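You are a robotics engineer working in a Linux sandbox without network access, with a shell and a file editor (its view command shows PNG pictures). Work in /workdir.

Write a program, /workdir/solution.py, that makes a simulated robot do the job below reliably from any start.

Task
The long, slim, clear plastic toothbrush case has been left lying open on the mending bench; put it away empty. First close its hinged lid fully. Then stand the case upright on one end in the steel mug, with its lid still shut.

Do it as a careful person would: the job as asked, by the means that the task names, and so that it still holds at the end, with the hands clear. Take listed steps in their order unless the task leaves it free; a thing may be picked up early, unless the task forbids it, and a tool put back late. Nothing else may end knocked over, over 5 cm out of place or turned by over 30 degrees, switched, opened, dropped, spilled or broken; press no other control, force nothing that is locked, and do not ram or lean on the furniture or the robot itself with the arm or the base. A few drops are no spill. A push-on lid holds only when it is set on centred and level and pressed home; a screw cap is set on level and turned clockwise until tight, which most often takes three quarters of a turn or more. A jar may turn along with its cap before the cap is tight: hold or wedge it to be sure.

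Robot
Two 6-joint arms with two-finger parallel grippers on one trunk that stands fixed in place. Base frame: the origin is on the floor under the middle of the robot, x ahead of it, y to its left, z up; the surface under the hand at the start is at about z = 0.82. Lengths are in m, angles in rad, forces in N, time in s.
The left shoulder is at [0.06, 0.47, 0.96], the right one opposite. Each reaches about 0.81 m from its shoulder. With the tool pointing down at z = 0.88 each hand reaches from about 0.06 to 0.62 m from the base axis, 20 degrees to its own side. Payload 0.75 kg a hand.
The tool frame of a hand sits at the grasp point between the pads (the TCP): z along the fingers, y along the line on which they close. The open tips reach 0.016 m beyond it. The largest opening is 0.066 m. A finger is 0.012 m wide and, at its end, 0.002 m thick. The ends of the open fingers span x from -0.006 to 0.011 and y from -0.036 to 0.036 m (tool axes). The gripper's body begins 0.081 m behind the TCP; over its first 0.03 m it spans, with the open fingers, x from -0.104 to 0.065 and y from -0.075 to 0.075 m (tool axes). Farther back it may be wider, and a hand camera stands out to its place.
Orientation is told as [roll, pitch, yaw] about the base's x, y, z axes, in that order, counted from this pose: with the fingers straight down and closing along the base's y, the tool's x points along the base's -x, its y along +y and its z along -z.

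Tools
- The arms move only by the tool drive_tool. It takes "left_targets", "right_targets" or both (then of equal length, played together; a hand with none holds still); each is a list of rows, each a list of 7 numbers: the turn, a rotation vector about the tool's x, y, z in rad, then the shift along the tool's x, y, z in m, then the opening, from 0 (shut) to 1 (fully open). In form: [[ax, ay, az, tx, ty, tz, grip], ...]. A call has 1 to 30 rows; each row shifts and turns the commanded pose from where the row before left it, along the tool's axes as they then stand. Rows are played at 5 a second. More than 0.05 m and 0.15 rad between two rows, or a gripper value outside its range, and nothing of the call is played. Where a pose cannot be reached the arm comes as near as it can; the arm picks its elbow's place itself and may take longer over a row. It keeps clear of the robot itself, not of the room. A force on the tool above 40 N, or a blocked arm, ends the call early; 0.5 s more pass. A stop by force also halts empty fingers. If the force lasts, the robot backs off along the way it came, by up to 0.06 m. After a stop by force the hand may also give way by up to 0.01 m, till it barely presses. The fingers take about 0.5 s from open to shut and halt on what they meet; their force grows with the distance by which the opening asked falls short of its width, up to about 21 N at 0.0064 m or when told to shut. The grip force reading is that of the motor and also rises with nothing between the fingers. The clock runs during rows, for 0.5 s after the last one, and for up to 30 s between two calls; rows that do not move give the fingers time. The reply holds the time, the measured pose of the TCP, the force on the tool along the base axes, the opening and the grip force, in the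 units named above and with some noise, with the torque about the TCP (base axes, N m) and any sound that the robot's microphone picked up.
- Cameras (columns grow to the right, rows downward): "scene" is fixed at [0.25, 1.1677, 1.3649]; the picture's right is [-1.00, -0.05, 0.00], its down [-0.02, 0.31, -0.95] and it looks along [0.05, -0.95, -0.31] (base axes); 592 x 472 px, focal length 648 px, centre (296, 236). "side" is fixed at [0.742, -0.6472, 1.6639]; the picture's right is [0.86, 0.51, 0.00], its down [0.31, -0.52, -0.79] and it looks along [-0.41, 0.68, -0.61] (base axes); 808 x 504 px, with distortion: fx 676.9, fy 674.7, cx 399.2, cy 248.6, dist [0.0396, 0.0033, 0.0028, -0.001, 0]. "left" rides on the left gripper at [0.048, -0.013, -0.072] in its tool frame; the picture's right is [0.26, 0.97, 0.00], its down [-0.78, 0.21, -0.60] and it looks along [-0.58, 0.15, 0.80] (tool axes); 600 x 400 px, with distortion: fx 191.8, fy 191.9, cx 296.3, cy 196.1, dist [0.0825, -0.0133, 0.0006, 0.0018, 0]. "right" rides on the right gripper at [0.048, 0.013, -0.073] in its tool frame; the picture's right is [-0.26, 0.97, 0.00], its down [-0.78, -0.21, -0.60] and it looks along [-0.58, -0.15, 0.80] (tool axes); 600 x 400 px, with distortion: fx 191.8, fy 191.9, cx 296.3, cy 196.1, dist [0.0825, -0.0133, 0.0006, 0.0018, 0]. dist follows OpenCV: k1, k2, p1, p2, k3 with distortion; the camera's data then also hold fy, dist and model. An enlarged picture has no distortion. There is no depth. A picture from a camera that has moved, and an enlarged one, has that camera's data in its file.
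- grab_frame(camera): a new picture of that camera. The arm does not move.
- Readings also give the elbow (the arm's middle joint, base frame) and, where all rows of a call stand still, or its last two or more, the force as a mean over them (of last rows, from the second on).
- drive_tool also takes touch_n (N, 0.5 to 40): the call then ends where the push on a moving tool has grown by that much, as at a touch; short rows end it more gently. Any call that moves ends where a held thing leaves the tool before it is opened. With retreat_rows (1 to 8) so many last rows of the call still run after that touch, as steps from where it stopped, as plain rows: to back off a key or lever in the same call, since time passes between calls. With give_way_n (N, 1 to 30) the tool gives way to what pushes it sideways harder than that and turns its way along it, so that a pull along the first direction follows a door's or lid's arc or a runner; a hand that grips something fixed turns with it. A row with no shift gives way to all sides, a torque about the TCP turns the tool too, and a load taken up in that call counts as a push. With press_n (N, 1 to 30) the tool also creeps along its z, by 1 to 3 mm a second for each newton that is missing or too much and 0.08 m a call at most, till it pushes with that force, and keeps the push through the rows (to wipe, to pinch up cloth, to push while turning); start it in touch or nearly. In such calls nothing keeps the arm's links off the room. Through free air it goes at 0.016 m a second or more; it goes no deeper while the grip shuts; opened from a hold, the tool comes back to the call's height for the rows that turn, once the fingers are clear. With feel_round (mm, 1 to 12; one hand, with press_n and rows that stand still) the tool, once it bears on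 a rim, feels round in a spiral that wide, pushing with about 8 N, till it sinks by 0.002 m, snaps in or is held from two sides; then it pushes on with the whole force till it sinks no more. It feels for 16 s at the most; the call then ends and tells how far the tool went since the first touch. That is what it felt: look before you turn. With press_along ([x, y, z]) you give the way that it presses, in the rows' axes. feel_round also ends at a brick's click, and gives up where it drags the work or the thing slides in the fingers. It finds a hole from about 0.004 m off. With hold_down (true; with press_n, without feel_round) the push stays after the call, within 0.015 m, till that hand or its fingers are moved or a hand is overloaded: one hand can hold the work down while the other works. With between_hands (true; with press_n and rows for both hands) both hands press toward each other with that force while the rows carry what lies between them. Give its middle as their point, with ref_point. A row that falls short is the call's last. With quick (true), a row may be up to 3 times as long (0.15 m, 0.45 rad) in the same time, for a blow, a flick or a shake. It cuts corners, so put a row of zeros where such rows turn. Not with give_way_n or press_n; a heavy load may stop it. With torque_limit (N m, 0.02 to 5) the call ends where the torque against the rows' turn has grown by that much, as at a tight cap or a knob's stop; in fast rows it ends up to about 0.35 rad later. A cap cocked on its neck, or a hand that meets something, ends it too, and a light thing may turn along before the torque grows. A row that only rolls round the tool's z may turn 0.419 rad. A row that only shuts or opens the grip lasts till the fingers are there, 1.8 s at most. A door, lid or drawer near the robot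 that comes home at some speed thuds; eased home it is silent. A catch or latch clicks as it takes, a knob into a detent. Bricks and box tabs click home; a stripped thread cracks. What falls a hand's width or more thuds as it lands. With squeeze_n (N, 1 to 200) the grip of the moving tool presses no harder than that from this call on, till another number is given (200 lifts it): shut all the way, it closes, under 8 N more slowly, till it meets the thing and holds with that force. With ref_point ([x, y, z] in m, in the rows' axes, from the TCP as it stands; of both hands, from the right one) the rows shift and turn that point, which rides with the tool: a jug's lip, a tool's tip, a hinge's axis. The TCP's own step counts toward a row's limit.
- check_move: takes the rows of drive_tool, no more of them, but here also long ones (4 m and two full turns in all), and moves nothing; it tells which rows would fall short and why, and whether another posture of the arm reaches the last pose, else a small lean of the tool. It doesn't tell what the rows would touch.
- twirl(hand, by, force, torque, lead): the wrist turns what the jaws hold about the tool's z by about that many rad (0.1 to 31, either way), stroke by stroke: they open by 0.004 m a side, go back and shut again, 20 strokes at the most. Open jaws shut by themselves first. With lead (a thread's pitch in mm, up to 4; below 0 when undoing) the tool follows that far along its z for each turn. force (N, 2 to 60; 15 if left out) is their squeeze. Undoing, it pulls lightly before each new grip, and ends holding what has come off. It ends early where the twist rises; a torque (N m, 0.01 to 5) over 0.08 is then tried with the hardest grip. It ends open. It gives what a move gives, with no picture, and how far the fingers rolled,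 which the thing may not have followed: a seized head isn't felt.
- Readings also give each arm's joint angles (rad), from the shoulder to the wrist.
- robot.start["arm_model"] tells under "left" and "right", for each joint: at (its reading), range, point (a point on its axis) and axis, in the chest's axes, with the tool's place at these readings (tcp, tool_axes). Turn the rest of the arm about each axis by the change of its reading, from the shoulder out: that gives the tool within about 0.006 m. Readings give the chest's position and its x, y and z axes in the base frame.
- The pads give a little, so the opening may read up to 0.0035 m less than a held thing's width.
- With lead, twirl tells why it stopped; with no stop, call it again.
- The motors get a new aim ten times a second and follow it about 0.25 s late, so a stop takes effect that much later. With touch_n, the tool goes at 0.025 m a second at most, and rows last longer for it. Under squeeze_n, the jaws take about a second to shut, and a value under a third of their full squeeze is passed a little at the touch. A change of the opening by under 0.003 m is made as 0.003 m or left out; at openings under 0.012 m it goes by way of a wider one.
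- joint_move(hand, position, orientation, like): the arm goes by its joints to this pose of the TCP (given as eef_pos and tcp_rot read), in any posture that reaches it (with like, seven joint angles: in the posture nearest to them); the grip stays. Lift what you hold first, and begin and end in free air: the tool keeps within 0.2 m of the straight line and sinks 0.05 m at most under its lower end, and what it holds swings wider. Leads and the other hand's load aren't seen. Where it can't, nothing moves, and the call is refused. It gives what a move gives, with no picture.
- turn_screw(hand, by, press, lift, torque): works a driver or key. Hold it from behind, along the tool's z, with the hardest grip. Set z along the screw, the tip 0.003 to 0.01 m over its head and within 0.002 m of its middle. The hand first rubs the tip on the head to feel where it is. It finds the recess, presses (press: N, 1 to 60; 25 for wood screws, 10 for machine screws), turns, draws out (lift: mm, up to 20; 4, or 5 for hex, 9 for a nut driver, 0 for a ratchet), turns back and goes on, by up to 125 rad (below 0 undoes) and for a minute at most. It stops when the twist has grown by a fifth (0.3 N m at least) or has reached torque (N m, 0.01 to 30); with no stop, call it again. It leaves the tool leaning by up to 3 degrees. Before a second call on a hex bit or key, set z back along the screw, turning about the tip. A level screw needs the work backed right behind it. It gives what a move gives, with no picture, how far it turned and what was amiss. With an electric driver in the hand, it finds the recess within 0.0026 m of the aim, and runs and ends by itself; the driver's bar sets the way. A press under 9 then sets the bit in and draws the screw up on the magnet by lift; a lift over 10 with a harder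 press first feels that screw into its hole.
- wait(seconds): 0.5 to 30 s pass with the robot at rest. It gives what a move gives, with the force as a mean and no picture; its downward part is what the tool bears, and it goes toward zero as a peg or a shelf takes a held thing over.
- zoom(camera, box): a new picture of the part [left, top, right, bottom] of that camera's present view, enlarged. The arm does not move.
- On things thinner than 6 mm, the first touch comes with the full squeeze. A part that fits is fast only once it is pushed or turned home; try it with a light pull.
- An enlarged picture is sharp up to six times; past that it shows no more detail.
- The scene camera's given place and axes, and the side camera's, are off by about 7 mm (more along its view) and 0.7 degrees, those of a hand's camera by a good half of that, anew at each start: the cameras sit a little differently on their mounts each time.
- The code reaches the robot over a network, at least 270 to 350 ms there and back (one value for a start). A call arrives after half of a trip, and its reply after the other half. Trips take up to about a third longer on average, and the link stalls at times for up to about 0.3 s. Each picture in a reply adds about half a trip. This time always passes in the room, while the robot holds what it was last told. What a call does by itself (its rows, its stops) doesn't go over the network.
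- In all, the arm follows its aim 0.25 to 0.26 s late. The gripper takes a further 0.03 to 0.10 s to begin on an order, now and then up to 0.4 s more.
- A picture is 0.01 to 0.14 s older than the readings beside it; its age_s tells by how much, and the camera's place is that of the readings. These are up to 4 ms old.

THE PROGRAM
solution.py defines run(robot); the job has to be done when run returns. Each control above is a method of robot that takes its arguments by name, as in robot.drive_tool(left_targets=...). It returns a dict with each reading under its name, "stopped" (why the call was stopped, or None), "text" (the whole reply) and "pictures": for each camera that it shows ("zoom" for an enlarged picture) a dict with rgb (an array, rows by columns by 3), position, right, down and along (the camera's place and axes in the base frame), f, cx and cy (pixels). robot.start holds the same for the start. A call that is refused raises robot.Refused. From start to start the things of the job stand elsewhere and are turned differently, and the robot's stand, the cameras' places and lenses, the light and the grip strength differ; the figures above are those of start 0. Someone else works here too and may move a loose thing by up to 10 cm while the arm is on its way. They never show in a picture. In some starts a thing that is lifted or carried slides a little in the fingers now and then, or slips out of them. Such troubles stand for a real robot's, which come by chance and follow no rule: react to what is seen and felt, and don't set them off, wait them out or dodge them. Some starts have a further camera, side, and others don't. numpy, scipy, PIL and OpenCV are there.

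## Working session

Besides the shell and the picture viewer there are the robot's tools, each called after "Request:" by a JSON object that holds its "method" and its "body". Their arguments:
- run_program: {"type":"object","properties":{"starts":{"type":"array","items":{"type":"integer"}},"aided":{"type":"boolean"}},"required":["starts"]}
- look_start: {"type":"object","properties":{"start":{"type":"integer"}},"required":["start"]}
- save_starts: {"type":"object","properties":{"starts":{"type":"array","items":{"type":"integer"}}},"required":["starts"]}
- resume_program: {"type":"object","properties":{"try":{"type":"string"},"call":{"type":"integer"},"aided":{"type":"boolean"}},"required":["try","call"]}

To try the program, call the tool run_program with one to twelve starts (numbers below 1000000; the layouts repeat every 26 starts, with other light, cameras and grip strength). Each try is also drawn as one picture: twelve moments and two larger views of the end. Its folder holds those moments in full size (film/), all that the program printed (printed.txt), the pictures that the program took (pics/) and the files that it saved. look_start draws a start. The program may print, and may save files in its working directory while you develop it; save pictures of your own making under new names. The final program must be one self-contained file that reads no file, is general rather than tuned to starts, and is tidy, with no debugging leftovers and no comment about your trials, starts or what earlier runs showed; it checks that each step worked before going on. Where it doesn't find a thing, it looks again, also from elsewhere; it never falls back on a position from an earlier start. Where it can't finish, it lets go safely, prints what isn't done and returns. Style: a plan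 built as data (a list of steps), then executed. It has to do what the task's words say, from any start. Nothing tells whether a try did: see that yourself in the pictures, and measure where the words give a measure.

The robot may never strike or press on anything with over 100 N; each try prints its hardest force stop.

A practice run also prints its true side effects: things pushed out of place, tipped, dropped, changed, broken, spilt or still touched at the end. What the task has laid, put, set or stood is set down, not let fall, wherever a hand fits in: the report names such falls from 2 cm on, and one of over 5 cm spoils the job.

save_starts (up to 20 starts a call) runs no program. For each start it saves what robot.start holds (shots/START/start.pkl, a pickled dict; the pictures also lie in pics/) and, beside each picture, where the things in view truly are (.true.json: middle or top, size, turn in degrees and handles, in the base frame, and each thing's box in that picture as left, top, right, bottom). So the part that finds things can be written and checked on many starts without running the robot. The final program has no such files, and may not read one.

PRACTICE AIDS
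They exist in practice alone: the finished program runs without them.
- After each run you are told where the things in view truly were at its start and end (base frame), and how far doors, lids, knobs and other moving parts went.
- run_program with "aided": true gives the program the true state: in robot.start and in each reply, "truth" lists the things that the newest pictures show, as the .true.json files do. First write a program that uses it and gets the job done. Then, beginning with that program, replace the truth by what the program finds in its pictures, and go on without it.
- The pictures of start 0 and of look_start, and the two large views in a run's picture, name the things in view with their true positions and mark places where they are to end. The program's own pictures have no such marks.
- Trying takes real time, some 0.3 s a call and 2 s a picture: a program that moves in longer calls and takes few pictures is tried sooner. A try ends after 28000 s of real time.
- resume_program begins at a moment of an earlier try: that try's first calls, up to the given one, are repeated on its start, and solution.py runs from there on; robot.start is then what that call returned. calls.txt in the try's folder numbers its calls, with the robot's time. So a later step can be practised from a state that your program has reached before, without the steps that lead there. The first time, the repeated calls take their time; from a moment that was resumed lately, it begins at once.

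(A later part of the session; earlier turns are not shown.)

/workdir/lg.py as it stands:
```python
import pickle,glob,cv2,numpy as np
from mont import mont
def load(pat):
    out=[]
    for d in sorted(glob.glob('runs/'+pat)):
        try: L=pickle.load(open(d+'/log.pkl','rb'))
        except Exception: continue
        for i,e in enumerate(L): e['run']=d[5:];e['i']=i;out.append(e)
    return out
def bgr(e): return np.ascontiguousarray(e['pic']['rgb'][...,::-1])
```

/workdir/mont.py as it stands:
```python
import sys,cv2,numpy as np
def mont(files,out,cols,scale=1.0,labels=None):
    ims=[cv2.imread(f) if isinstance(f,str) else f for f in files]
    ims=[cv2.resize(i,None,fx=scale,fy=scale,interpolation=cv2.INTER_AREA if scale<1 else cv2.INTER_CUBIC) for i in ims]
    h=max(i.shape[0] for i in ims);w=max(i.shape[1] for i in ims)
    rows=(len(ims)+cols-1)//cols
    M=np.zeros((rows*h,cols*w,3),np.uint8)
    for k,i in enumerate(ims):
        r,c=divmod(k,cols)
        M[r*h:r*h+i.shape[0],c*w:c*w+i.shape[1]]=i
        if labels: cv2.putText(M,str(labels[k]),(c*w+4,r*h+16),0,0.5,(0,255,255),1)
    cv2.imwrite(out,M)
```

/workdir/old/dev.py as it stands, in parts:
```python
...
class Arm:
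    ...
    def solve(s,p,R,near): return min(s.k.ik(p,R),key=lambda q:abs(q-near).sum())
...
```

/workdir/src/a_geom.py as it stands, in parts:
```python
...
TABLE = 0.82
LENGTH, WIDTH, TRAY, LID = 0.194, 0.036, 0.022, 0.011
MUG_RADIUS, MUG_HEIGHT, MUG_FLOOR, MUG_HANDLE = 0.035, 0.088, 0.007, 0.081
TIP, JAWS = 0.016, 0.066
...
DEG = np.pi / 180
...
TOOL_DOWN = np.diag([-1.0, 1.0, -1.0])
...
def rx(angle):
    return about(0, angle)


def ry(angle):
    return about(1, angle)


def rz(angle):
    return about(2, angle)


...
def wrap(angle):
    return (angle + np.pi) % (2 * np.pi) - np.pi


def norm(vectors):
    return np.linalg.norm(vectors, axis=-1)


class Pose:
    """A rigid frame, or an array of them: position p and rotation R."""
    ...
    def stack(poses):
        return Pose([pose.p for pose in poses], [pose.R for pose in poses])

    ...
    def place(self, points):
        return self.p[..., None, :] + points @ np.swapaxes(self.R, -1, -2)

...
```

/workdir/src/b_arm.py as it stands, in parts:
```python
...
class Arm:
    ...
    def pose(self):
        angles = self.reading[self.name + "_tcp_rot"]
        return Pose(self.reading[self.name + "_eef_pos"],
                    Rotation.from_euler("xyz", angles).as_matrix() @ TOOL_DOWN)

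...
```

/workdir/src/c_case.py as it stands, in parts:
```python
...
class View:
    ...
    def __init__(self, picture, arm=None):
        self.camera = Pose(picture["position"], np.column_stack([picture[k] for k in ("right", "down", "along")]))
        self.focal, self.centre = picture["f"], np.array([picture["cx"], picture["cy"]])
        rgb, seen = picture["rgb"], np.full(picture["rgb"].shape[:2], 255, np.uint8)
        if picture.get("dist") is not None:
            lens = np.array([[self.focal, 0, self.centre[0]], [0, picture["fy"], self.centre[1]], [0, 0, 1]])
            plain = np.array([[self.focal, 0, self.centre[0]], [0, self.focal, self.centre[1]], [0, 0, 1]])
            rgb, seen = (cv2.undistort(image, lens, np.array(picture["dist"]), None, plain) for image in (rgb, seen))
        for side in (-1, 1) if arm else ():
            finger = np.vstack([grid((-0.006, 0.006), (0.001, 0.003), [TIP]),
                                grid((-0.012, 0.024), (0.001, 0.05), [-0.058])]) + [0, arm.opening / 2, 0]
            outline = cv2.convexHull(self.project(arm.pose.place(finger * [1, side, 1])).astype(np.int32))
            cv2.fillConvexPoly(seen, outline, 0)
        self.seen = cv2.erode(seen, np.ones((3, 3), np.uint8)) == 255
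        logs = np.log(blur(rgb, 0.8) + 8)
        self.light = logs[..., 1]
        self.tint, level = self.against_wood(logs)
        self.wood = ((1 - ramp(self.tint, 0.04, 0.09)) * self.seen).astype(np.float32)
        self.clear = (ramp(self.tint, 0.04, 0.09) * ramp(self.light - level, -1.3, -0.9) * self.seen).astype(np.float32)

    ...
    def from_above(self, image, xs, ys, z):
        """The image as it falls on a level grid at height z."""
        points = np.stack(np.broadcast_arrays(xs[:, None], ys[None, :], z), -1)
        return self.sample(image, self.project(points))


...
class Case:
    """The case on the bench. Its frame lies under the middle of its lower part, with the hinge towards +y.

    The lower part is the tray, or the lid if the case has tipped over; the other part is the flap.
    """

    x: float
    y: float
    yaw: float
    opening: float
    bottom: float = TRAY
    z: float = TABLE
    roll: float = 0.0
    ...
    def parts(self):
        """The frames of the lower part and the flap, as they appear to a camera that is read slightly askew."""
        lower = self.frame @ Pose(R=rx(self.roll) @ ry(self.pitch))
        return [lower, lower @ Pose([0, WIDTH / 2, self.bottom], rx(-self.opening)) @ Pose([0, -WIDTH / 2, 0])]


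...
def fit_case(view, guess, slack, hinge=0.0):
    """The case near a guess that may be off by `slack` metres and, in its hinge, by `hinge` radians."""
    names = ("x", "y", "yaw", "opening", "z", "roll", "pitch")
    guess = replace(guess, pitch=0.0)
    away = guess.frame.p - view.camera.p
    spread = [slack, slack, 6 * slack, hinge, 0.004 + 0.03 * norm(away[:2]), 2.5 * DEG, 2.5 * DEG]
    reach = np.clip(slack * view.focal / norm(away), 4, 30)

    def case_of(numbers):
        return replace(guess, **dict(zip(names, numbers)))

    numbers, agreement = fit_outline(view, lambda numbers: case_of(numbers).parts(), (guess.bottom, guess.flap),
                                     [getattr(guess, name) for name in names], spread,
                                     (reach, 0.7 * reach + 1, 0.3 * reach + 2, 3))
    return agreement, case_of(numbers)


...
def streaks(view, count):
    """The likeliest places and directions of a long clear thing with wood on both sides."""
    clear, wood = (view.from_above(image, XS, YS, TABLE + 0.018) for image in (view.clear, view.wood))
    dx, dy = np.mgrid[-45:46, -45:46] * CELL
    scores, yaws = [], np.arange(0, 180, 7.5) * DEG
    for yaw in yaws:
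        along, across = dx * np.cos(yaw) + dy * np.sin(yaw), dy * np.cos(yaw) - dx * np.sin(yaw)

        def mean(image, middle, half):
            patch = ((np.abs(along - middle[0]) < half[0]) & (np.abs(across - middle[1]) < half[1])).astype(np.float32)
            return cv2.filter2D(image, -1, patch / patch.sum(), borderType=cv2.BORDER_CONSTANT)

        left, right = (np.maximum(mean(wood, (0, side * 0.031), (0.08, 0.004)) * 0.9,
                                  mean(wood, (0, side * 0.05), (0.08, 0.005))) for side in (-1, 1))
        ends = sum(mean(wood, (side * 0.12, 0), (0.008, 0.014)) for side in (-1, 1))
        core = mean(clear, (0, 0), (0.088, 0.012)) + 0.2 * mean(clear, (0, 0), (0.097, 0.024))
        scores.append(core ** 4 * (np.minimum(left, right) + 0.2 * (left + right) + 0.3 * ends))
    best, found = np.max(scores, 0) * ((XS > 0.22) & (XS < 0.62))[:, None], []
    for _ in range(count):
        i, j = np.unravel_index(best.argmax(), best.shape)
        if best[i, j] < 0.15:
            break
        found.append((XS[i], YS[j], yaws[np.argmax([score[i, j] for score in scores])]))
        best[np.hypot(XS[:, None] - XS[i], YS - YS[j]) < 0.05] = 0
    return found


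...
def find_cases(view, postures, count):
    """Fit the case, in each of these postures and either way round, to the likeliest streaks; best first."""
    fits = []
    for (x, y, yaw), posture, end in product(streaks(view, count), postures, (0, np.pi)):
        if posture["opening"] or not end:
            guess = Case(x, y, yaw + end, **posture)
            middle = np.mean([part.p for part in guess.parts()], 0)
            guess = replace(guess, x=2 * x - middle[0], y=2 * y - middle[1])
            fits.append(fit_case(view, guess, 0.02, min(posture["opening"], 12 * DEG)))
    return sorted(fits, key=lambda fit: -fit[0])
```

View /workdir/v/a.png

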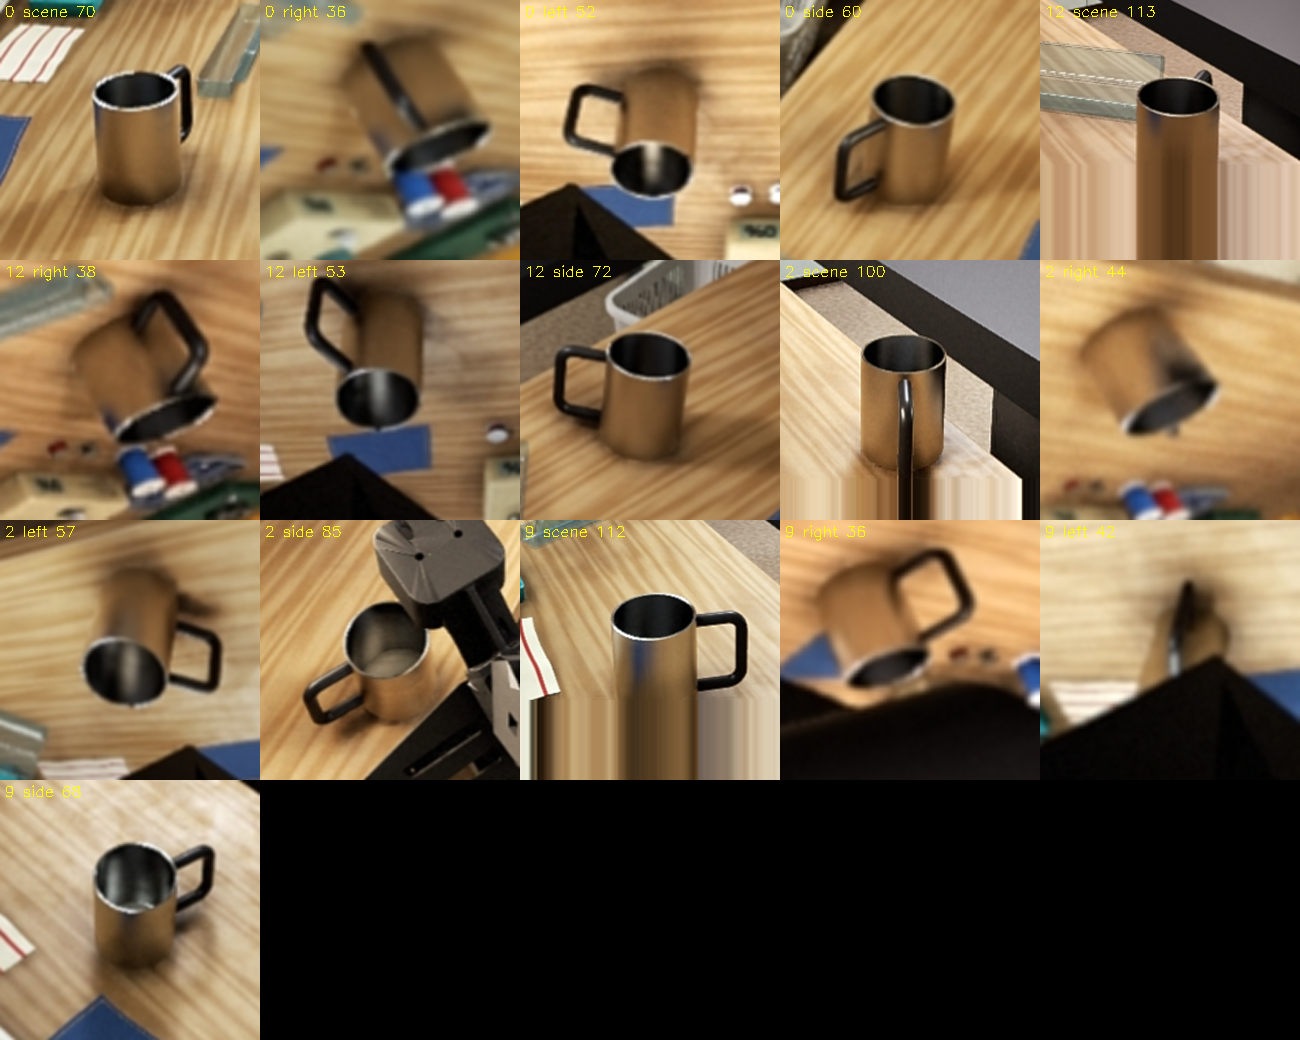

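View /workdir/v/b.png

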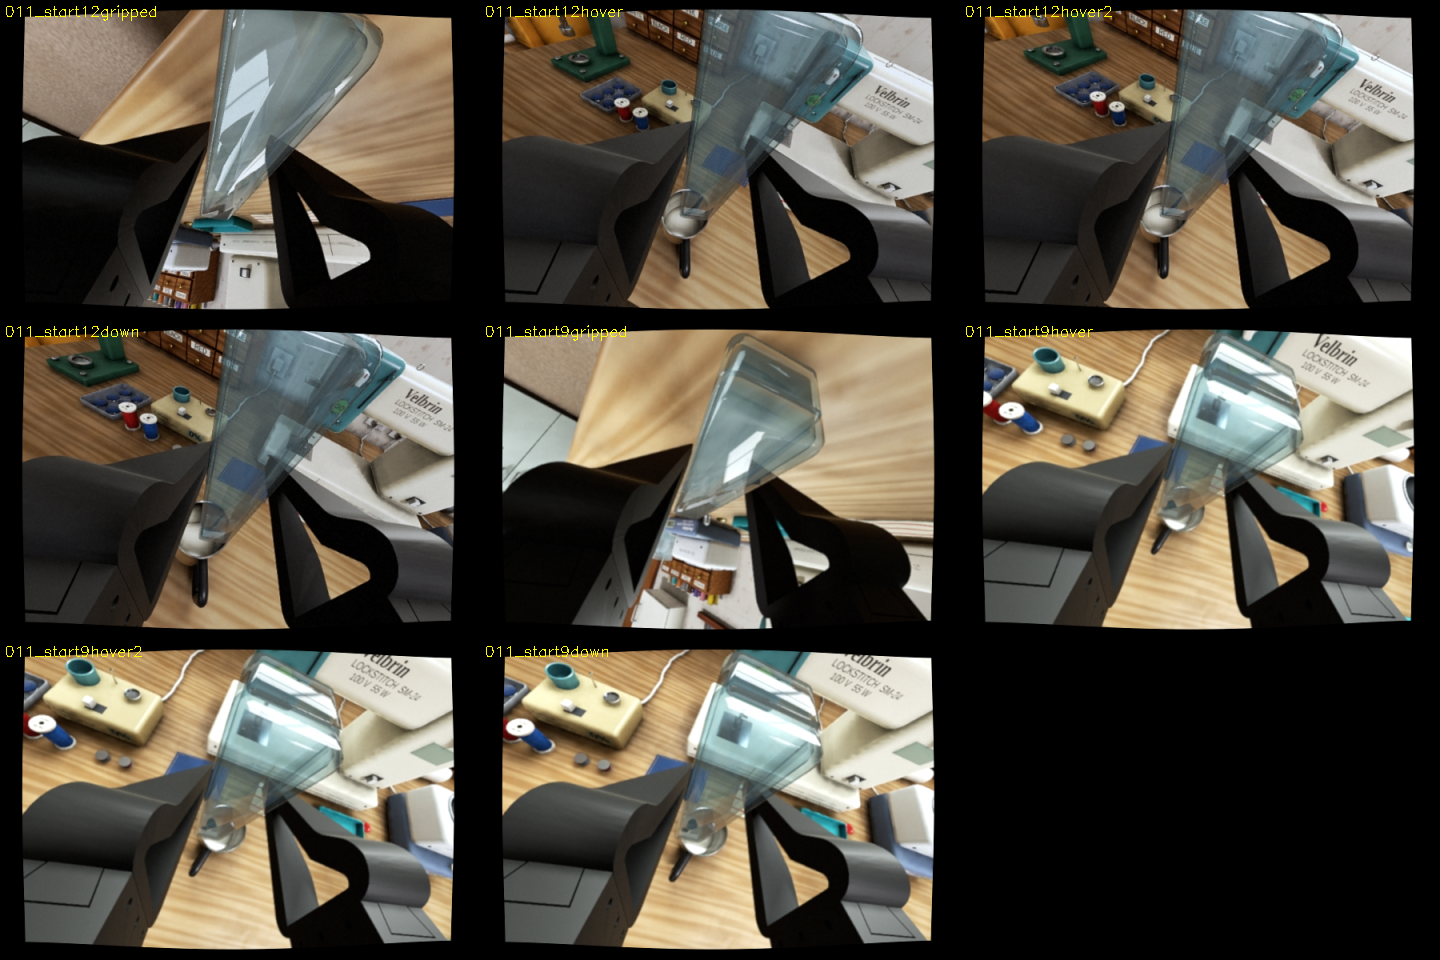

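```bash
cd /workdir; cp src/c_case.py old/c_case_1.py; cat > src/c_see.py <<'E'


# ---------------------------------------------------------------- pictures

def grid(*axes):
    return np.array(list(product(*axes)), float)


def blur(image, sigma):
    return cv2.GaussianBlur(image.astype(np.float32), (0, 0), sigma)


def ramp(value, low, high):
    return np.clip((value - low) / (high - low), 0, 1)


CELL = 0.003
XS, YS = np.arange(0.12, 0.75, CELL), np.arange(-0.85, 0.85, CELL)
PATCH = np.mgrid[-45:46, -45:46] * CELL


def mean_over(image, patch):
    return cv2.filter2D(image, -1, (patch / patch.sum()).astype(np.float32), borderType=cv2.BORDER_CONSTANT)


class Cue:
    """A measure that is zero on the bench's wood and rises on the thing that is sought."""

    def __init__(self, level, seen, possible=1):
        self.level = np.minimum(level, 0.7).astype(np.float32)
        self.thing = (ramp(level, 0.04, 0.09) * possible * seen).astype(np.float32)
        self.wood = ((1 - ramp(level, 0.04, 0.09)) * seen).astype(np.float32)


class View:
    """A picture, freed of distortion, with its camera and its cues for clear plastic and for steel.

    The cue for plastic is a mix of the colour channels in which the wood's grain cancels.
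    The cue for steel is the want of the wood's warm colour: the mug's wall mirrors the wood, its mouth does not.
    """

    def __init__(self, picture, arm=None):
        self.camera = Pose(picture["position"], np.column_stack([picture[k] for k in ("right", "down", "along")]))
        self.focal, self.centre = picture["f"], np.array([picture["cx"], picture["cy"]])
        rgb, seen = picture["rgb"], np.full(picture["rgb"].shape[:2], 255, np.uint8)
        if picture.get("dist") is not None:
            lens = np.array([[self.focal, 0, self.centre[0]], [0, picture["fy"], self.centre[1]], [0, 0, 1]])
            plain = np.array([[self.focal, 0, self.centre[0]], [0, self.focal, self.centre[1]], [0, 0, 1]])
            rgb, seen = (cv2.undistort(image, lens, np.array(picture["dist"]), None, plain) for image in (rgb, seen))
        for side in (-1, 1) if arm else ():
            finger = np.vstack([grid((-0.006, 0.006), (0.001, 0.003), [TIP]),
                                grid((-0.012, 0.024), (0.001, 0.05), [-0.058])]) + [0, arm.opening / 2, 0]
            outline = cv2.convexHull(self.project(arm.pose.place(finger * [1, side, 1])).astype(np.int32))
            cv2.fillConvexPoly(seen, outline, 0)
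        self.seen = cv2.erode(seen, np.ones((3, 3), np.uint8)) == 255
        red, green, blue = np.moveaxis(np.log(blur(rgb, 0.8) + 8), -1, 0)
        wood = self.on_bench() & (red - blue > 0.2) & (red > np.log(60))
        if wood.sum() < 500:
            self.plastic = self.steel = Cue(np.ones_like(red), self.seen, 0)
            return
        tint, wood = self.tint(red, green, blue, wood)
        warmth = (red - blue) / np.median((red - blue)[wood])
        self.plastic = Cue(tint, self.seen, ramp(green - np.median(green[wood]), -1.3, -0.9))
        self.steel = Cue(0.15 * np.clip(1 - warmth, 0, 0.9), self.seen, ramp(warmth, -0.9, -0.5))

    def on_bench(self):
        rows, columns = np.indices(self.seen.shape)
        rays = np.dstack([columns - self.centre[0], rows - self.centre[1], np.full(rows.shape, self.focal)])
        rays = rays @ self.camera.R.T
        ahead = self.camera.p[0] + rays[..., 0] * (TABLE - self.camera.p[2]) / np.minimum(rays[..., 2], -1e-3)
        return self.seen & (ahead > 0.28) & (ahead < 0.6) & (rays[..., 2] < 0)

    def tint(self, red, green, blue, wood):
        """The grain-free mix, less its level on the wood round about; and the pixels that are surely wood."""
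        tint = green - red / 0.65
        wood = wood & (tint < np.percentile(tint[wood], 40) + 0.12)
        inner = cv2.erode(wood.astype(np.uint8), np.ones((9, 9), np.uint8)) > 0
        if inner.sum() > 500:
            grain_red, grain_green = ((channel - blur(channel, 3))[inner] for channel in (red, green))
            tint = green - red / np.clip(grain_red @ grain_green / (grain_green @ grain_green), 0.5, 0.8)
        level = usual = np.percentile(tint[wood], 45)
        for slack in (0.07, 0.05, 0.04):
            weight = np.float32(self.seen & (np.abs(tint - level + 0.04) < slack + 0.04) & (red - blue > 0.15))
            sums = [cv2.resize(blur(cv2.resize(image, None, fx=0.25, fy=0.25, interpolation=cv2.INTER_AREA), 6),
                               red.shape[::-1]) for image in (weight * (tint - usual), weight)]
            level = usual + sums[0] / (sums[1] + 0.01)
        return tint - level, wood

    def project(self, points):
        local = (points - self.camera.p) @ self.camera.R
        return self.centre + self.focal * local[..., :2] / np.maximum(local[..., 2:], 0.005)

    def sample(self, image, pixels):
        return ndimage.map_coordinates(image, np.moveaxis(pixels[..., ::-1], -1, 0), np.float32, order=1)

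    def from_above(self, image, z):
        """The image as it falls on a level grid at height z."""
        return self.sample(image, self.project(np.stack(np.broadcast_arrays(XS[:, None], YS, z), -1)))

    def pixels_across(self, length, point):
        return length * self.focal / norm(point - self.camera.p)


# ---------------------------------------------------------------- outlines

def silhouette(view, frames, shapes):
    """Points on the outline of some convex shapes: their shape, their place on it and the outward normal."""
    corners = [view.project(frame.place(shape)).astype(np.float32) for frame, shape in zip(frames, shapes)]
    hulls = [cv2.convexHull(pixels, returnPoints=False)[:, 0] for pixels in corners]
    found = []
    for part, (shape, pixels, hull) in enumerate(zip(shapes, corners, hulls)):
        for a, b in zip(hull, np.roll(hull, -1)):
            run = pixels[b] - pixels[a]
            count = int(min(norm(run) / 2.5, norm(shape[b] - shape[a]) / 0.004) + 0.7)
            for share in (np.arange(count) + 0.5) / max(count, 1):
                found.append([part, *(shape[a] + share * (shape[b] - shape[a])), *(run[::-1] * [1, -1] / norm(run))])
    found = np.array(found).reshape(-1, 6)
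    parts, points, normals = found[:, 0].astype(int), found[:, 1:4], found[:, 4:]
    beyond = view.project(Pose.stack(frames)[parts].place(points[:, None])[:, 0]) + 3 * normals
    outer = [all(cv2.pointPolygonTest(pixels[hull], pixel.tolist(), False) < 0 for pixels, hull in zip(corners, hulls))
             for pixel in beyond]
    return parts[outer], points[outer], normals[outer]


def nearest_steps(view, cue, pixels, normals, reach):
    """How far out along each normal the cue steps down to bare wood, and how clearly it does."""
    offsets = np.arange(-reach - 4, reach + 4.1, 0.5)
    lines = pixels[:, None] + offsets[:, None] * normals[:, None]
    level, seen, thing = (view.sample(image, lines) for image in (cue.level, view.seen, cue.thing))
    fall = level[:, 6:-10] - level[:, 10:-6]
    peak = fall >= ndimage.maximum_filter1d(fall, 5, axis=1)
    bare = 1 - ramp(np.minimum(level[:, 13:-3], level[:, 16:]), 0.05, 0.25)
    worth = ramp(fall, 0.01, 0.06) * peak * bare * seen[:, 12:-4] * thing[:, 5:-11]
    best = (worth * (1 - 0.4 * (offsets[8:-8] / reach) ** 2)).argmax(1)
    return offsets[8:-8][best], worth[np.arange(len(best)), best]


def fit_outline(view, cue, frames_of, shapes, start, spread, reach):
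    """Move a model onto the outline that a cue shows. Gives the share of outline that agrees, and its numbers."""
    start, spread = np.asarray(start, float), np.asarray(spread, float)
    change = np.zeros(len(start))

    def pixels_of(change):
        frames = Pose.stack(frames_of(start + change * spread))[part]
        return view.project(frames.place(points[:, None])[:, 0])

    reach = np.clip(reach, 4, 30)
    for reach in (reach, 0.7 * reach + 1, 0.3 * reach + 2, 3, None):
        part, points, normals = silhouette(view, frames_of(start + change * spread), shapes)
        if len(part) < 8:
            return 0.0, start
        pixels = pixels_of(change)
        offsets, worth = nearest_steps(view, cue, pixels, normals, reach or 1.5)
        if reach is None or worth.sum() < 4:
            break
        goal, softness = (normals * pixels).sum(1) + offsets, max(1.0, reach / 5)
        for _ in range(4):
            misses = (normals * pixels_of(change)).sum(1) - goal
            slopes = np.column_stack([(normals * pixels_of(change + 0.01 * unit)).sum(1) - goal - misses
                                      for unit in np.eye(len(start))]) / 0.01
            weights = 0.4 * worth / (softness ** 2 + misses ** 2)
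            change = change - np.linalg.solve(slopes.T * weights @ slopes + np.eye(len(start)),
                                              slopes.T * weights @ misses + change)
    shown = view.sample(view.seen, pixels + 4 * normals) * view.sample(view.seen, pixels - 4 * normals) > 0.9
    outside = np.max([view.sample(cue.wood, pixels + out * normals) for out in (3, 5)], 0)
    inside = view.sample(cue.wood, pixels - 2.5 * normals)
    votes = np.sqrt(worth) * (0.3 + 0.7 * outside) - 2 * inside
    return votes[shown].sum() / max(shown.sum(), 0.35 * len(part)) - 0.004 * change @ change, start + change * spread


# ---------------------------------------------------------------- the case

def rounded_box(height):
    quarter = np.array([[LENGTH / 2, WIDTH / 2 - 0.005], [LENGTH / 2 - 0.0015, WIDTH / 2 - 0.0015],
                        [LENGTH / 2 - 0.005, WIDTH / 2]])
    return np.array([[*(corner * signs), z] for corner in quarter for signs in grid((-1, 1), (-1, 1))
                     for z in (0, height)])


@dataclass(frozen=True)
class Case:
    """The case on the bench. Its frame lies under the middle of its lower part, with the hinge towards +y.

    The lower part is the tray, or the lid if the case has tipped over; the other part is the flap.
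    """

    x: float
    y: float
    yaw: float
    opening: float
    bottom: float = TRAY
    z: float = TABLE
    roll: float = 0.0
    pitch: float = 0.0

    @property
    def flap(self):
        return TRAY + LID - self.bottom

    @property
    def frame(self):
        return Pose([self.x, self.y, self.z], rz(self.yaw))

    def at(self, frame):
        return replace(self, x=frame.p[0], y=frame.p[1], z=frame.p[2], yaw=np.arctan2(frame.R[1, 0], frame.R[0, 0]))

    def parts(self):
        """The frames of the lower part and the flap, as they appear to a camera that is read slightly askew."""
        lower = self.frame @ Pose(R=rx(self.roll) @ ry(self.pitch))
        return [lower, lower @ Pose([0, WIDTH / 2, self.bottom], rx(-self.opening)) @ Pose([0, -WIDTH / 2, 0])]


def fit_case(view, guess, slack, hinge=0.0):
    """The case near a guess that may be off by `slack` metres and, in its hinge, by `hinge` radians."""
    names = ("x", "y", "yaw", "opening", "z", "roll", "pitch")
    guess = replace(guess, pitch=0.0)
    away = norm((guess.frame.p - view.camera.p)[:2])

    def case_of(numbers):
        return replace(guess, **dict(zip(names, numbers)))

    agreement, numbers = fit_outline(
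        view, view.plastic, lambda numbers: case_of(numbers).parts(), [rounded_box(guess.bottom), rounded_box(guess.flap)],
        [getattr(guess, name) for name in names], [slack, slack, 6 * slack, hinge, 0.004 + 0.03 * away, 0.04, 0.04],
        view.pixels_across(slack, guess.frame.p))
    return agreement, case_of(numbers)


def streaks(view, count):
    """The likeliest places and directions of a long clear thing with wood on both sides."""
    clear, wood = (view.from_above(image, TABLE + 0.018) for image in (view.plastic.thing, view.plastic.wood))
    scores, yaws = [], np.arange(0, 180, 7.5) * DEG
    for yaw in yaws:
        along, across = np.tensordot(rz(-yaw)[:2, :2], PATCH, 1)

        def mean(image, middle, half):
            return mean_over(image, (np.abs(along - middle[0]) < half[0]) & (np.abs(across - middle[1]) < half[1]))

        left, right = (np.maximum(mean(wood, (0, side * 0.031), (0.08, 0.004)) * 0.9,
                                  mean(wood, (0, side * 0.05), (0.08, 0.005))) for side in (-1, 1))
        ends = sum(mean(wood, (side * 0.12, 0), (0.008, 0.014)) for side in (-1, 1))
        core = mean(clear, (0, 0), (0.088, 0.012)) + 0.2 * mean(clear, (0, 0), (0.097, 0.024))
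        scores.append(core ** 4 * (np.minimum(left, right) + 0.2 * (left + right) + 0.3 * ends))
    best, found = np.max(scores, 0) * ((XS > 0.22) & (XS < 0.62))[:, None], []
    for _ in range(count):
        i, j = np.unravel_index(best.argmax(), best.shape)
        if best[i, j] < 0.15:
            break
        found.append((XS[i], YS[j], yaws[np.argmax([score[i, j] for score in scores])]))
        best[np.hypot(XS[:, None] - XS[i], YS - YS[j]) < 0.05] = 0
    return found


OPEN, AJAR, SHUT = dict(opening=110 * DEG), dict(opening=55 * DEG), dict(opening=0.0)
TIPPED = [dict(opening=110 * DEG, bottom=LID, roll=-15 * DEG, z=TABLE + 0.005), dict(opening=55 * DEG, bottom=LID)]


def find_cases(view, postures, count):
    """Fit the case, in each of these postures and either way round, to the likeliest streaks; best first."""
    fits = []
    for (x, y, yaw), posture, end in product(streaks(view, count), postures, (0, np.pi)):
        if posture["opening"] or not end:
            guess = Case(x, y, yaw + end, **posture)
            middle = np.mean([part.p for part in guess.parts()], 0)
            guess = replace(guess, x=2 * x - middle[0], y=2 * y - middle[1])
            fits.append(fit_case(view, guess, 0.02, min(posture["opening"], 12 * DEG)))
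    return sorted(fits, key=lambda fit: -fit[0])


# ---------------------------------------------------------------- the mug

RIM_LEVEL = TABLE + MUG_HEIGHT
RIM = MUG_RADIUS * rz(np.arange(0, 360, 7.5) * DEG)[:, :, 0]


def mouths(view):
    """For each cell of the grid, how much it looks like the middle of a grey disc with wood round it."""
    steel, wood, seen = (view.from_above(image, RIM_LEVEL) for image in (view.steel.thing, view.steel.wood, view.seen))
    radius = np.hypot(*PATCH)
    disc, ring = radius < MUG_RADIUS - 0.004, np.abs(radius - MUG_RADIUS - 0.008) < 0.004
    filled = mean_over(steel, disc) / np.maximum(mean_over(seen, disc), 0.8)
    ringed = mean_over(wood, ring) / np.maximum(mean_over(seen, ring), 0.7)
    return ramp(filled, 0.6, 0.95) * ramp(ringed, 0.15, 0.8) * ((XS > 0.25) & (XS < 0.65))[:, None]


def fit_rim(view, guess, slack):
    """The middle of the mug's rim near a guess that may be off by `slack` metres."""
    rise = 0.004 + 0.04 * norm((guess - view.camera.p)[:2])
    return fit_outline(view, view.steel, lambda numbers: [Pose(numbers[:3], rx(numbers[3]) @ ry(numbers[4]))], [RIM],
                       [*guess, 0, 0], [slack, slack, rise, 0.04, 0.04], view.pixels_across(slack, guess))


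def find_rims(view, count):
    score, fits = mouths(view), []
    for _ in range(count):
        i, j = np.unravel_index(score.argmax(), score.shape)
        if score[i, j] < 0.1:
            break
        agreement, numbers = fit_rim(view, np.array([XS[i], YS[j], RIM_LEVEL]), 0.008)
        fits.append((agreement, numbers[:3], score[i, j]))
        score[np.hypot(XS[:, None] - XS[i], YS - YS[j]) < 0.04] = 0
    return sorted(fits, key=lambda fit: -fit[0])
E
rm src/c_case.py
cat > tv.py <<'E'
from lg import *
import time,sys
exec(''.join(open('src/'+f).read() for f in('a_geom.py','c_see.py')))
np.set_printoptions(precision=3,suppress=True,linewidth=200)
class A:
    def __init__(s,e):
        r,h=e['reading'],e['cam']; s.opening=r[h+'_grip_width']
        s.pose=Pose(r[h+'_eef_pos'],Rotation.from_euler('xyz',r[h+'_tcp_rot']).as_matrix()@TOOL_DOWN)
def view(e):
    v=View(e['pic'],A(e) if e['cam'] in('left','right') else None); p=e['pic']; im=bgr(e)
    if p.get('dist') is not None:
        im=cv2.undistort(im,np.array([[p['f'],0,p['cx']],[0,p['fy'],p['cy']],[0,0,1]]),np.array(p['dist']),None,np.array([[p['f'],0,p['cx']],[0,p['f'],p['cy']],[0,0,1]]))
    v.im=im; return v
def maps(v,cue):
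    im=v.im.copy().astype(float); im[...,0]+=120*cue.thing; im[...,1]+=40*cue.wood; im[~v.seen]=im[~v.seen]*0.8+[0,0,50]
    return np.clip(im,0,255).astype(np.uint8)
def draw(v,cue,frames,shapes,im,k=1):
    part,pts,n=silhouette(v,frames,shapes)
    if not len(part): return
    px=v.project(Pose.stack(frames)[part].place(pts[:,None])[:,0]); off,hit=nearest_steps(v,cue,px,n,2)
    for p,h in zip(px,hit): cv2.circle(im,tuple(int(x) for x in np.clip(((p+.5)*k-.5)*8,-1e5,1e5)),8,(0,int(255*min(1,2*h)),int(255*min(1,2-2*h))),-1,cv2.LINE_AA,3)
def dcase(v,c,im=None):
    if im is None: im=v.im.copy();im[~v.seen]=im[~v.seen]*0.8+[0,0,50]
    draw(v,v.plastic,c.parts(),[rounded_box(c.bottom),rounded_box(c.flap)],im); return im
def tcase(e):
    c=e['T']['toothbrush travel case'];return Case(*c['centre'][:2],c['yaw']*DEG,e['T']['travel case lid']['now']*DEG)
def tmug(e):
    m=e['T']['steel mug']; return np.array(m['centre'][:2])+0.023*rz(m['yaw']*DEG)[:2,0]
def show(c): return '%.3f %.3f z%+.0f y%.0f op%.0f b%d r%.0f p%.0f'%(c.x,c.y,1000*(c.z-TABLE),wrap(c.yaw)/DEG,c.opening/DEG,c.bottom*1000,c.roll/DEG,c.pitch/DEG)
def shots(starts):
    import json
    for s in starts:
        st=pickle.load(open(f'shots/{s}/start.pkl','rb')); T={}
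        for f in glob.glob(f'shots/{s}/pics/*.true.json'):
            for t in json.load(open(f))['things']: T[t['name']]=t
        for cam,p in st['pictures'].items(): yield dict(run='shot_%d'%s,tag='start',cam=cam,pic=p,T=T,reading=st)
E
cat > t.py <<'E'
from tv import *
ims=[];lab=[]
for e in load('011_*'):
    if e['tag']=='survey' or e['tag'] in('hover','hover2','down','gripped'): continue
    v=view(e)
    if e['tag']=='look':
        F=find_cases(v,[OPEN,AJAR,SHUT]+TIPPED,1); a,c=F[0]; x='| %.2f %s'%(F[1][0],show(F[1][1]))
    else:
        g=c
        if e['tag']=='out': g=Case(**e['case'])
        a,c=fit_case(v,g,0.012,(15 if e['tag'] in('out','behind') else 3)*DEG*(g.opening>0)); x=''
    print(e['run'][4:],e['tag'],show(tcase(e))[:30],'| %.2f'%a,show(c),x)
    ims.append(dcase(v,c)[:290,120:480]); lab.append(e['tag']+' %.2f '%a+show(c)[12:])
mont(ims[:20],'v/a.png',4,1,lab)
E
time python t.py
cat > t2.py <<'E'
from tv import *
for e in load('011_*')+list(shots(range(0,10))):
    if e['tag'] not in('survey','start'): continue
    v=view(e); m=tmug(e)
    print(e['run'],e['cam'],m,' | '.join('%.2f/%.2f %s'%(a,s,np.round(1000*(p-[*m,RIM_LEVEL])).astype(int)) for a,p,s in find_rims(v,3)))
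E
time python t2.py
```

```text
start0 look 0.387 0.029 z+0 y83 op110 b22  | 0.99 0.384 0.036 z-3 y78 op111 b22 r-1 p-2 | 0.79 0.386 0.035 z+8 y78 op79 b11 r-13 p-1
start0 above 0.387 0.029 z+0 y83 op110 b22  | 0.91 0.390 0.035 z+3 y83 op111 b22 r-1 p0 
start0 astride 0.387 0.029 z+0 y83 op110 b22  | 0.80 0.389 0.033 z+3 y83 op109 b22 r-2 p-0 
start0 out 0.410 0.026 z+0 y84 op52 b22 r | 0.89 0.412 0.030 z+2 y85 op54 b22 r0 p0 
start0 behind 0.403 0.026 z+0 y81 op43 b22 r | 0.96 0.404 0.032 z-0 y82 op54 b22 r-1 p-1 
start12 look 0.435 0.080 z+0 y132 op110 b22 | 0.99 0.431 0.080 z+3 y132 op109 b22 r-0 p-0 | 0.71 0.442 0.073 z+3 y132 op84 b11 r-14 p0
start12 above 0.435 0.080 z+0 y132 op110 b22 | 0.91 0.426 0.084 z+4 y132 op108 b22 r0 p-1 
start12 astride 0.382 0.148 z+0 y139 op110 b22 | -0.41 0.422 0.079 z+7 y137 op108 b22 r1 p2 
start12 out 0.382 0.073 z+0 y133 op64 b22  | -0.05 0.439 0.017 z+1 y133 op71 b22 r-0 p2 
start12 behind 0.379 0.070 z+0 y131 op64 b22  | 0.80 0.435 0.014 z+1 y131 op69 b22 r-0 p1 
start12 look 0.377 0.063 z+0 y131 op-0 b22  | 0.94 0.384 0.061 z-11 y131 op21 b11 r0 p-0 | 0.93 0.377 0.057 z-7 y-50 op12 b11 r1 p0
start12 over 0.377 0.063 z+0 y131 op-0 b22  | 0.74 0.387 0.072 z-7 y131 op25 b11 r-7 p-0 
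start12 around 0.377 0.063 z+0 y131 op-0 b22  | 0.67 0.387 0.074 z-3 y132 op26 b11 r-6 p-0 
start2 look 0.444 -0.057 z+0 y-132 op110 b | 0.70 0.450 -0.055 z-4 y-130 op110 b22 r-0 p-1 | 0.61 0.450 -0.055 z-1 y50 op0 b22 r-2 p-1
start2 above 0.444 -0.057 z+0 y-132 op110 b | 0.87 0.448 -0.055 z-5 y-130 op109 b22 r1 p-1 
start2 astride 0.444 -0.057 z+0 y-132 op110 b | 0.86 0.448 -0.054 z-5 y-130 op110 b22 r1 p-1 
start2 out 0.429 -0.043 z+0 y-135 op55 b2 | -0.06 0.434 -0.044 z+1 y-133 op53 b22 r0 p0 
start2 behind 0.429 -0.043 z+0 y-135 op55 b2 | 0.72 0.437 -0.041 z-1 y-133 op56 b22 r0 p-1 
start9 look 0.434 -0.227 z+0 y20 op110 b22 | 0.78 0.431 -0.233 z-3 y18 op111 b22 r-0 p2 | 0.71 0.434 -0.235 z+2 y18 op83 b11 r-13 p2
start9 above 0.434 -0.227 z+0 y20 op110 b22 | 0.77 0.431 -0.232 z-0 y18 op112 b22 r-1 p1 
start9 astride 0.404 -0.228 z+0 y17 op110 b22 | 0.39 0.429 -0.224 z-1 y15 op112 b22 r-1 p2 
start9 out 0.417 -0.261 z+0 y17 op54 b22  | 0.84 0.419 -0.253 z-2 y17 op63 b22 r0 p2 
start9 behind 0.417 -0.261 z+0 y17 op54 b22  | 0.82 0.420 -0.256 z-2 y17 op63 b22 r0 p2 
start9 look 0.421 -0.266 z+0 y17 op-0 b22  | 0.83 0.422 -0.282 z-16 y15 op30 b11 r-1 p-1 | 0.79 0.420 -0.277 z-9 y15 op36 b22 r1 p1
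start9 over 0.421 -0.266 z+0 y17 op-0 b22  | 0.94 0.429 -0.276 z-15 y15 op28 b11 r-0 p0 
start9 around 0.421 -0.266 z+0 y17 op-0 b22  | 0.67 0.429 -0.275 z-7 y15 op29 b11 r-0 p2 
start9 look 0.387 -0.099 z+0 y-58 op-0 b22 | 0.91 0.389 -0.107 z+3 y121 op0 b22 r1 p-1 | 0.89 0.390 -0.107 z-5 y121 op13 b22 r3 p1
start9 over 0.387 -0.099 z+0 y-58 op-0 b22 | 0.98 0.386 -0.112 z-3 y119 op0 b22 r0 p0 
start9 around 0.387 -0.099 z+0 y-58 op-0 b22 | 0.80 0.384 -0.111 z-3 y119 op0 b22 r-2 p-0 
011_start0 scene [0.441 0.278] 0.88/1.00 [ -3 -13   2] | 0.64/0.85 [105 -57   2] | 0.63/0.84 [ 105 -119   -1]
011_start0 right [0.441 0.278] 0.61/0.81 [  74 -750    3] | 0.54/0.54 [-12  12   4] | 0.54/0.62 [ 108 -896   -1]
011_start0 left [0.441 0.278] 0.60/0.65 [  15 -444    4] | 0.51/0.49 [168 286  -2] | 0.48/0.59 [160 378   4]
011_start0 side [0.441 0.278] 0.51/0.57 [213 312   0] | 0.43/0.55 [214 369  -1] | 0.24/0.48 [-134  -74    5]
011_start12 scene [0.424 0.259] 0.58/0.54 [  73 -768    0] | 0.34/0.54 [ -56 -252    2] | 0.13/0.51 [-15  -3  -3]
011_start12 right [0.424 0.259] 0.77/0.76 [ -18 -282    1] | 0.57/0.66 [ -79 -215   -1] | 0.55/0.82 [  96 -734    3]
011_start12 left [0.424 0.259] 0.73/0.82 [  40 -180    3] | 0.45/0.52 [ 94 356   4] | -0.27/0.79 [-13   0  -4]
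011_start12 side [0.424 0.259] 0.50/0.50 [237 372  -2] | 0.47/0.90 [-9  4  1] | -0.45/0.48 [-68  65  -2]
011_start2 scene [0.362 0.192] 0.60/0.57 [ 123 -790    1] | 0.56/0.64 [ 260 -356    2] | 0.49/0.63 [  -9 -241    2]
011_start2 right [0.362 0.192] 0.50/0.80 [ 171 -677    5] | 0.48/0.55 [ 148 -524    5] | 0.30/0.76 [ 214 -837   -1]
011_start2 left [0.362 0.192] 0.48/0.58 [167 440   5] | 0.36/0.81 [ 5 -6 -9] | 0.22/0.52 [223 183  14]
011_start2 side [0.362 0.192] 0.45/0.55 [ 186 -442    5] | 0.07/0.53 [275  22   4] | 0.03/0.57 [ 21 -87   4]
011_start9 scene [0.501 0.15 ] 0.65/1.00 [-6 -6  0] | 0.55/0.71 [ -76 -260   -3] | 0.51/0.69 [  -6 -225    3]
011_start9 right [0.501 0.15 ] 0.47/0.57 [ -18 -501    5] | 0.37/0.83 [  -3 -649    2] | -0.45/0.62 [-173 -425   -3]
011_start9 left [0.501 0.15 ] 0.80/0.90 [-148 -267    1] | 0.73/0.81 [ -60 -251   -1] | 0.64/0.59 [-108 -259    1]
011_start9 side [0.501 0.15 ] 0.57/0.69 [-12  -5   0] | 0.52/0.57 [ -27 -868    1] | 0.48/0.58 [-178 -870    5]
shot_0 scene [0.441 0.278] 0.91/1.00 [ -3 -13   2] | 0.64/0.84 [ 106 -122   -1] | 0.57/0.81 [106 -61   1]
shot_0 right [0.441 0.278] 0.70/0.94 [  67 -269    0] | 0.68/0.49 [ -36 -876    2] | 0.61/0.61 [  70 -234   -1]
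shot_0 left [0.441 0.278] 0.42/0.67 [-60 550   6] | 0.32/0.27 [ 165 -178    4] | 0.18/0.46 [ 179 -101    0]
shot_0 side [0.441 0.278] 0.52/0.56 [213 316  -1] | 0.42/0.56 [213 369  -1] | -0.01/0.69 [ 3  3 -2]
shot_1 scene [0.389 0.315] 0.25/0.52 [-17  -5  -3] | 0.14/0.34 [  81 -225    7] | -0.23/0.40 [  39 -346   -5]
shot_1 right [0.389 0.315] 0.39/0.73 [ 128 -349   -1] | 0.36/0.37 [ 171 -616    4] | 0.27/0.30 [ 229 -619    4]
shot_1 left [0.389 0.315] 0.35/0.87 [-15 -15 -10] | 0.33/0.54 [ -28 -269    2] | 0.20/0.49 [ 195 -140    0]
shot_1 side [0.389 0.315] 0.42/0.51 [ -21 -407    1] | 0.38/0.47 [ 178 -555    0] | 0.27/0.62 [-9  6 12]
shot_2 scene [0.362 0.192] 0.60/0.57 [ 123 -790    1] | 0.55/0.65 [ 259 -359    1] | 0.55/0.69 [  -8 -242    2]
shot_2 right [0.362 0.192] 0.53/0.63 [ 157 -479    8] | 0.41/0.71 [ 152 -216    0] | -0.80/0.34 [  44 -880    1]
shot_2 left [0.362 0.192] 0.36/0.64 [ 149 -177    0] | 0.33/0.55 [230 -28  -1] | 0.33/0.32 [ 222 -209    6]
shot_2 side [0.362 0.192] 0.38/0.50 [ 189 -372    4] | 0.31/0.56 [ 103 -548   -6] | -0.24/0.58 [277  27   2]
shot_3 scene [0.454 0.338] 0.92/1.00 [ 4 14  0] | 0.54/0.74 [ -14 -130    0] | 0.52/0.76 [  98 -216    0]
shot_3 right [0.454 0.338] 0.66/0.94 [  57 -415    1] | 0.53/0.83 [  57 -381    0] | 0.29/0.34 [ 179 -561   -1]
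shot_3 left [0.454 0.338] 0.68/0.62 [135  97   1] | 0.42/0.53 [ 166 -233   -1] | 0.25/0.68 [20  2  0]
shot_3 side [0.454 0.338] 0.41/0.50 [  49 -938    3] | 0.25/0.51 [ 164 -676    5] | -0.05/0.57 [-115   90    0]
shot_4 scene [0.34  0.215] 0.77/0.74 [9 4 0] | 0.63/0.71 [  88 -400    0] | 0.58/0.79 [  89 -359    0]
shot_4 right [0.34  0.215] 0.57/0.74 [ 107 -998    1] | 0.49/0.56 [ 209 -593    3] | 0.35/0.47 [ 287 -450   -4]
shot_4 left [0.34  0.215] 0.71/1.00 [-9 -4  8] | 0.19/0.39 [ 235 -134   -3] | -0.06/0.68 [  -3 -230    2]
shot_4 side [0.34  0.215] 0.49/0.66 [-9  0  0] | 0.39/0.79 [  37 -218    2] | 0.10/0.41 [   8 -327    5]
shot_5 scene [0.478 0.172] 0.53/1.00 [-3  6  3] | 0.45/0.85 [-101  177    1] | -0.33/0.50 [ 85 147   4]
shot_5 right [0.478 0.172] 0.73/0.88 [  45 -228    2] | 0.66/0.85 [  52 -191   -1] | 0.49/0.52 [ 165 -517    1]
shot_5 left [0.478 0.172] 0.35/0.65 [127 -23   0] | -0.46/0.32 [ 88 140  -4] | -1.04/0.41 [-135  490    0]
shot_5 side [0.478 0.172] 0.49/0.45 [-234 -624    3] | 0.46/0.51 [-117 -706    2] | -0.17/0.48 [-123 -477   -1]
shot_6 scene [0.456 0.136] 0.76/1.00 [ 4 -2  0] | 0.41/0.73 [121 563   2] | 0.28/0.58 [ -84 -249   -3]
shot_6 right [0.456 0.136] 0.46/0.52 [  97 -466    1] | 0.36/0.68 [  21 -207   -5] | 0.09/0.48 [  93 -190    3]
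shot_6 left [0.456 0.136] 0.24/0.57 [-10  -4  -1] | 0.15/0.57 [114 -16  -2] | -0.20/0.34 [  37 -144   -3]
shot_6 side [0.456 0.136] 0.37/0.74 [ 4 -2 -2] | -0.19/0.43 [ -34 -173    6] | -0.53/0.43 [  23 -170    2]
shot_7 scene [0.5   0.301] 0.36/0.44 [ -76 -302    2] | 0.21/0.29 [-109  158    5] | -0.01/0.37 [ 8 -4 -3]
shot_7 right [0.5   0.301] 0.50/0.56 [  39 -582    1] | 0.28/0.34 [ 151 -445    1] | 0.19/0.27 [ 110 -578    3]
shot_7 left [0.5   0.301] 0.51/0.53 [141  64  -1] | 0.50/0.54 [100  64   4] | 0.16/0.61 [-185 -288   -6]
shot_7 side [0.5   0.301] 0.43/0.50 [  37 -493    5] | 0.37/0.66 [-1  1  0] | -0.19/0.53 [ 97 116  -1]
shot_8 scene [0.441 0.063] 0.47/0.58 [ -45 -432    3] | 0.26/0.46 [ 211 -315   -9] | -0.13/0.79 [ -35 -298   -2]
shot_8 right [0.441 0.063] 0.47/0.85 [ 143 -572   -1] | 0.43/0.36 [ 111 -429    7] | -0.71/0.48 [-177 -469    0]
shot_8 left [0.441 0.063] 0.68/0.41 [156 454   1] | 0.50/0.58 [162 546   6] | -0.20/0.40 [205 350  -3]
shot_8 side [0.441 0.063] 0.51/0.58 [  32 -784    2] | 0.43/0.61 [-132 -655    0] | 0.28/0.71 [-6  3  1]
shot_9 scene [0.501 0.15 ] 0.66/1.00 [-10 -14  -6] | 0.58/0.73 [ -75 -258   -2] | 0.55/0.70 [  -6 -225    3]
shot_9 right [0.501 0.15 ] 0.47/0.58 [  22 -485    8] | 0.46/0.57 [-106 -885    3] | 0.22/0.65 [ 110 -337   -4]
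shot_9 left [0.501 0.15 ] 0.64/0.88 [  38 -105    2] | 0.55/0.84 [  34 -142    3] | -0.04/0.62 [27  3 -2]
shot_9 side [0.501 0.15 ] 0.61/0.71 [-12  -5   0] | 0.52/0.56 [ -27 -868    1] | 0.49/0.59 [-179 -870    5]
real	0m17.473s
user	0m15.093s
sys	0m0.505s

real	0m7.846s
user	0m6.939s
sys	0m0.741s
```

```bash
cd /workdir; cat > t2.py <<'E'
from tv import *
ims=[];lab=[]
for e in load('011_*')+list(shots(range(0,12))):
    if e['tag'] not in('survey','start'): continue
    v=view(e); c=tmug(e)
    P=np.array([*c,RIM_LEVEL]); px=v.project(P); d=(P-v.camera.p)@v.camera.R[:,2]; r=int(0.07*v.focal/d)
    if d<0.05 or not(0<px[0]<v.im.shape[1] and 0<px[1]<v.im.shape[0]) or not v.seen[int(px[1]),int(px[0])]: continue
    f=lambda im: cv2.resize(cv2.getRectSubPix(im,(2*r,2*r),tuple(map(float,px))),(120,120),interpolation=cv2.INTER_CUBIC)
    g=lambda x: cv2.cvtColor(np.clip(x*255,0,255).astype(np.uint8),8)
    ims.append(np.hstack([f(v.im),f(g(v.steel.level/0.15)),f(g(v.plastic.level/0.7+0.1))])); lab.append('%s %s %d'%(e['run'][-3:],e['cam'],r))
mont(ims[:44],'v/a.png',4,1,lab)
E
python t2.py
```

```text
(no output)
```

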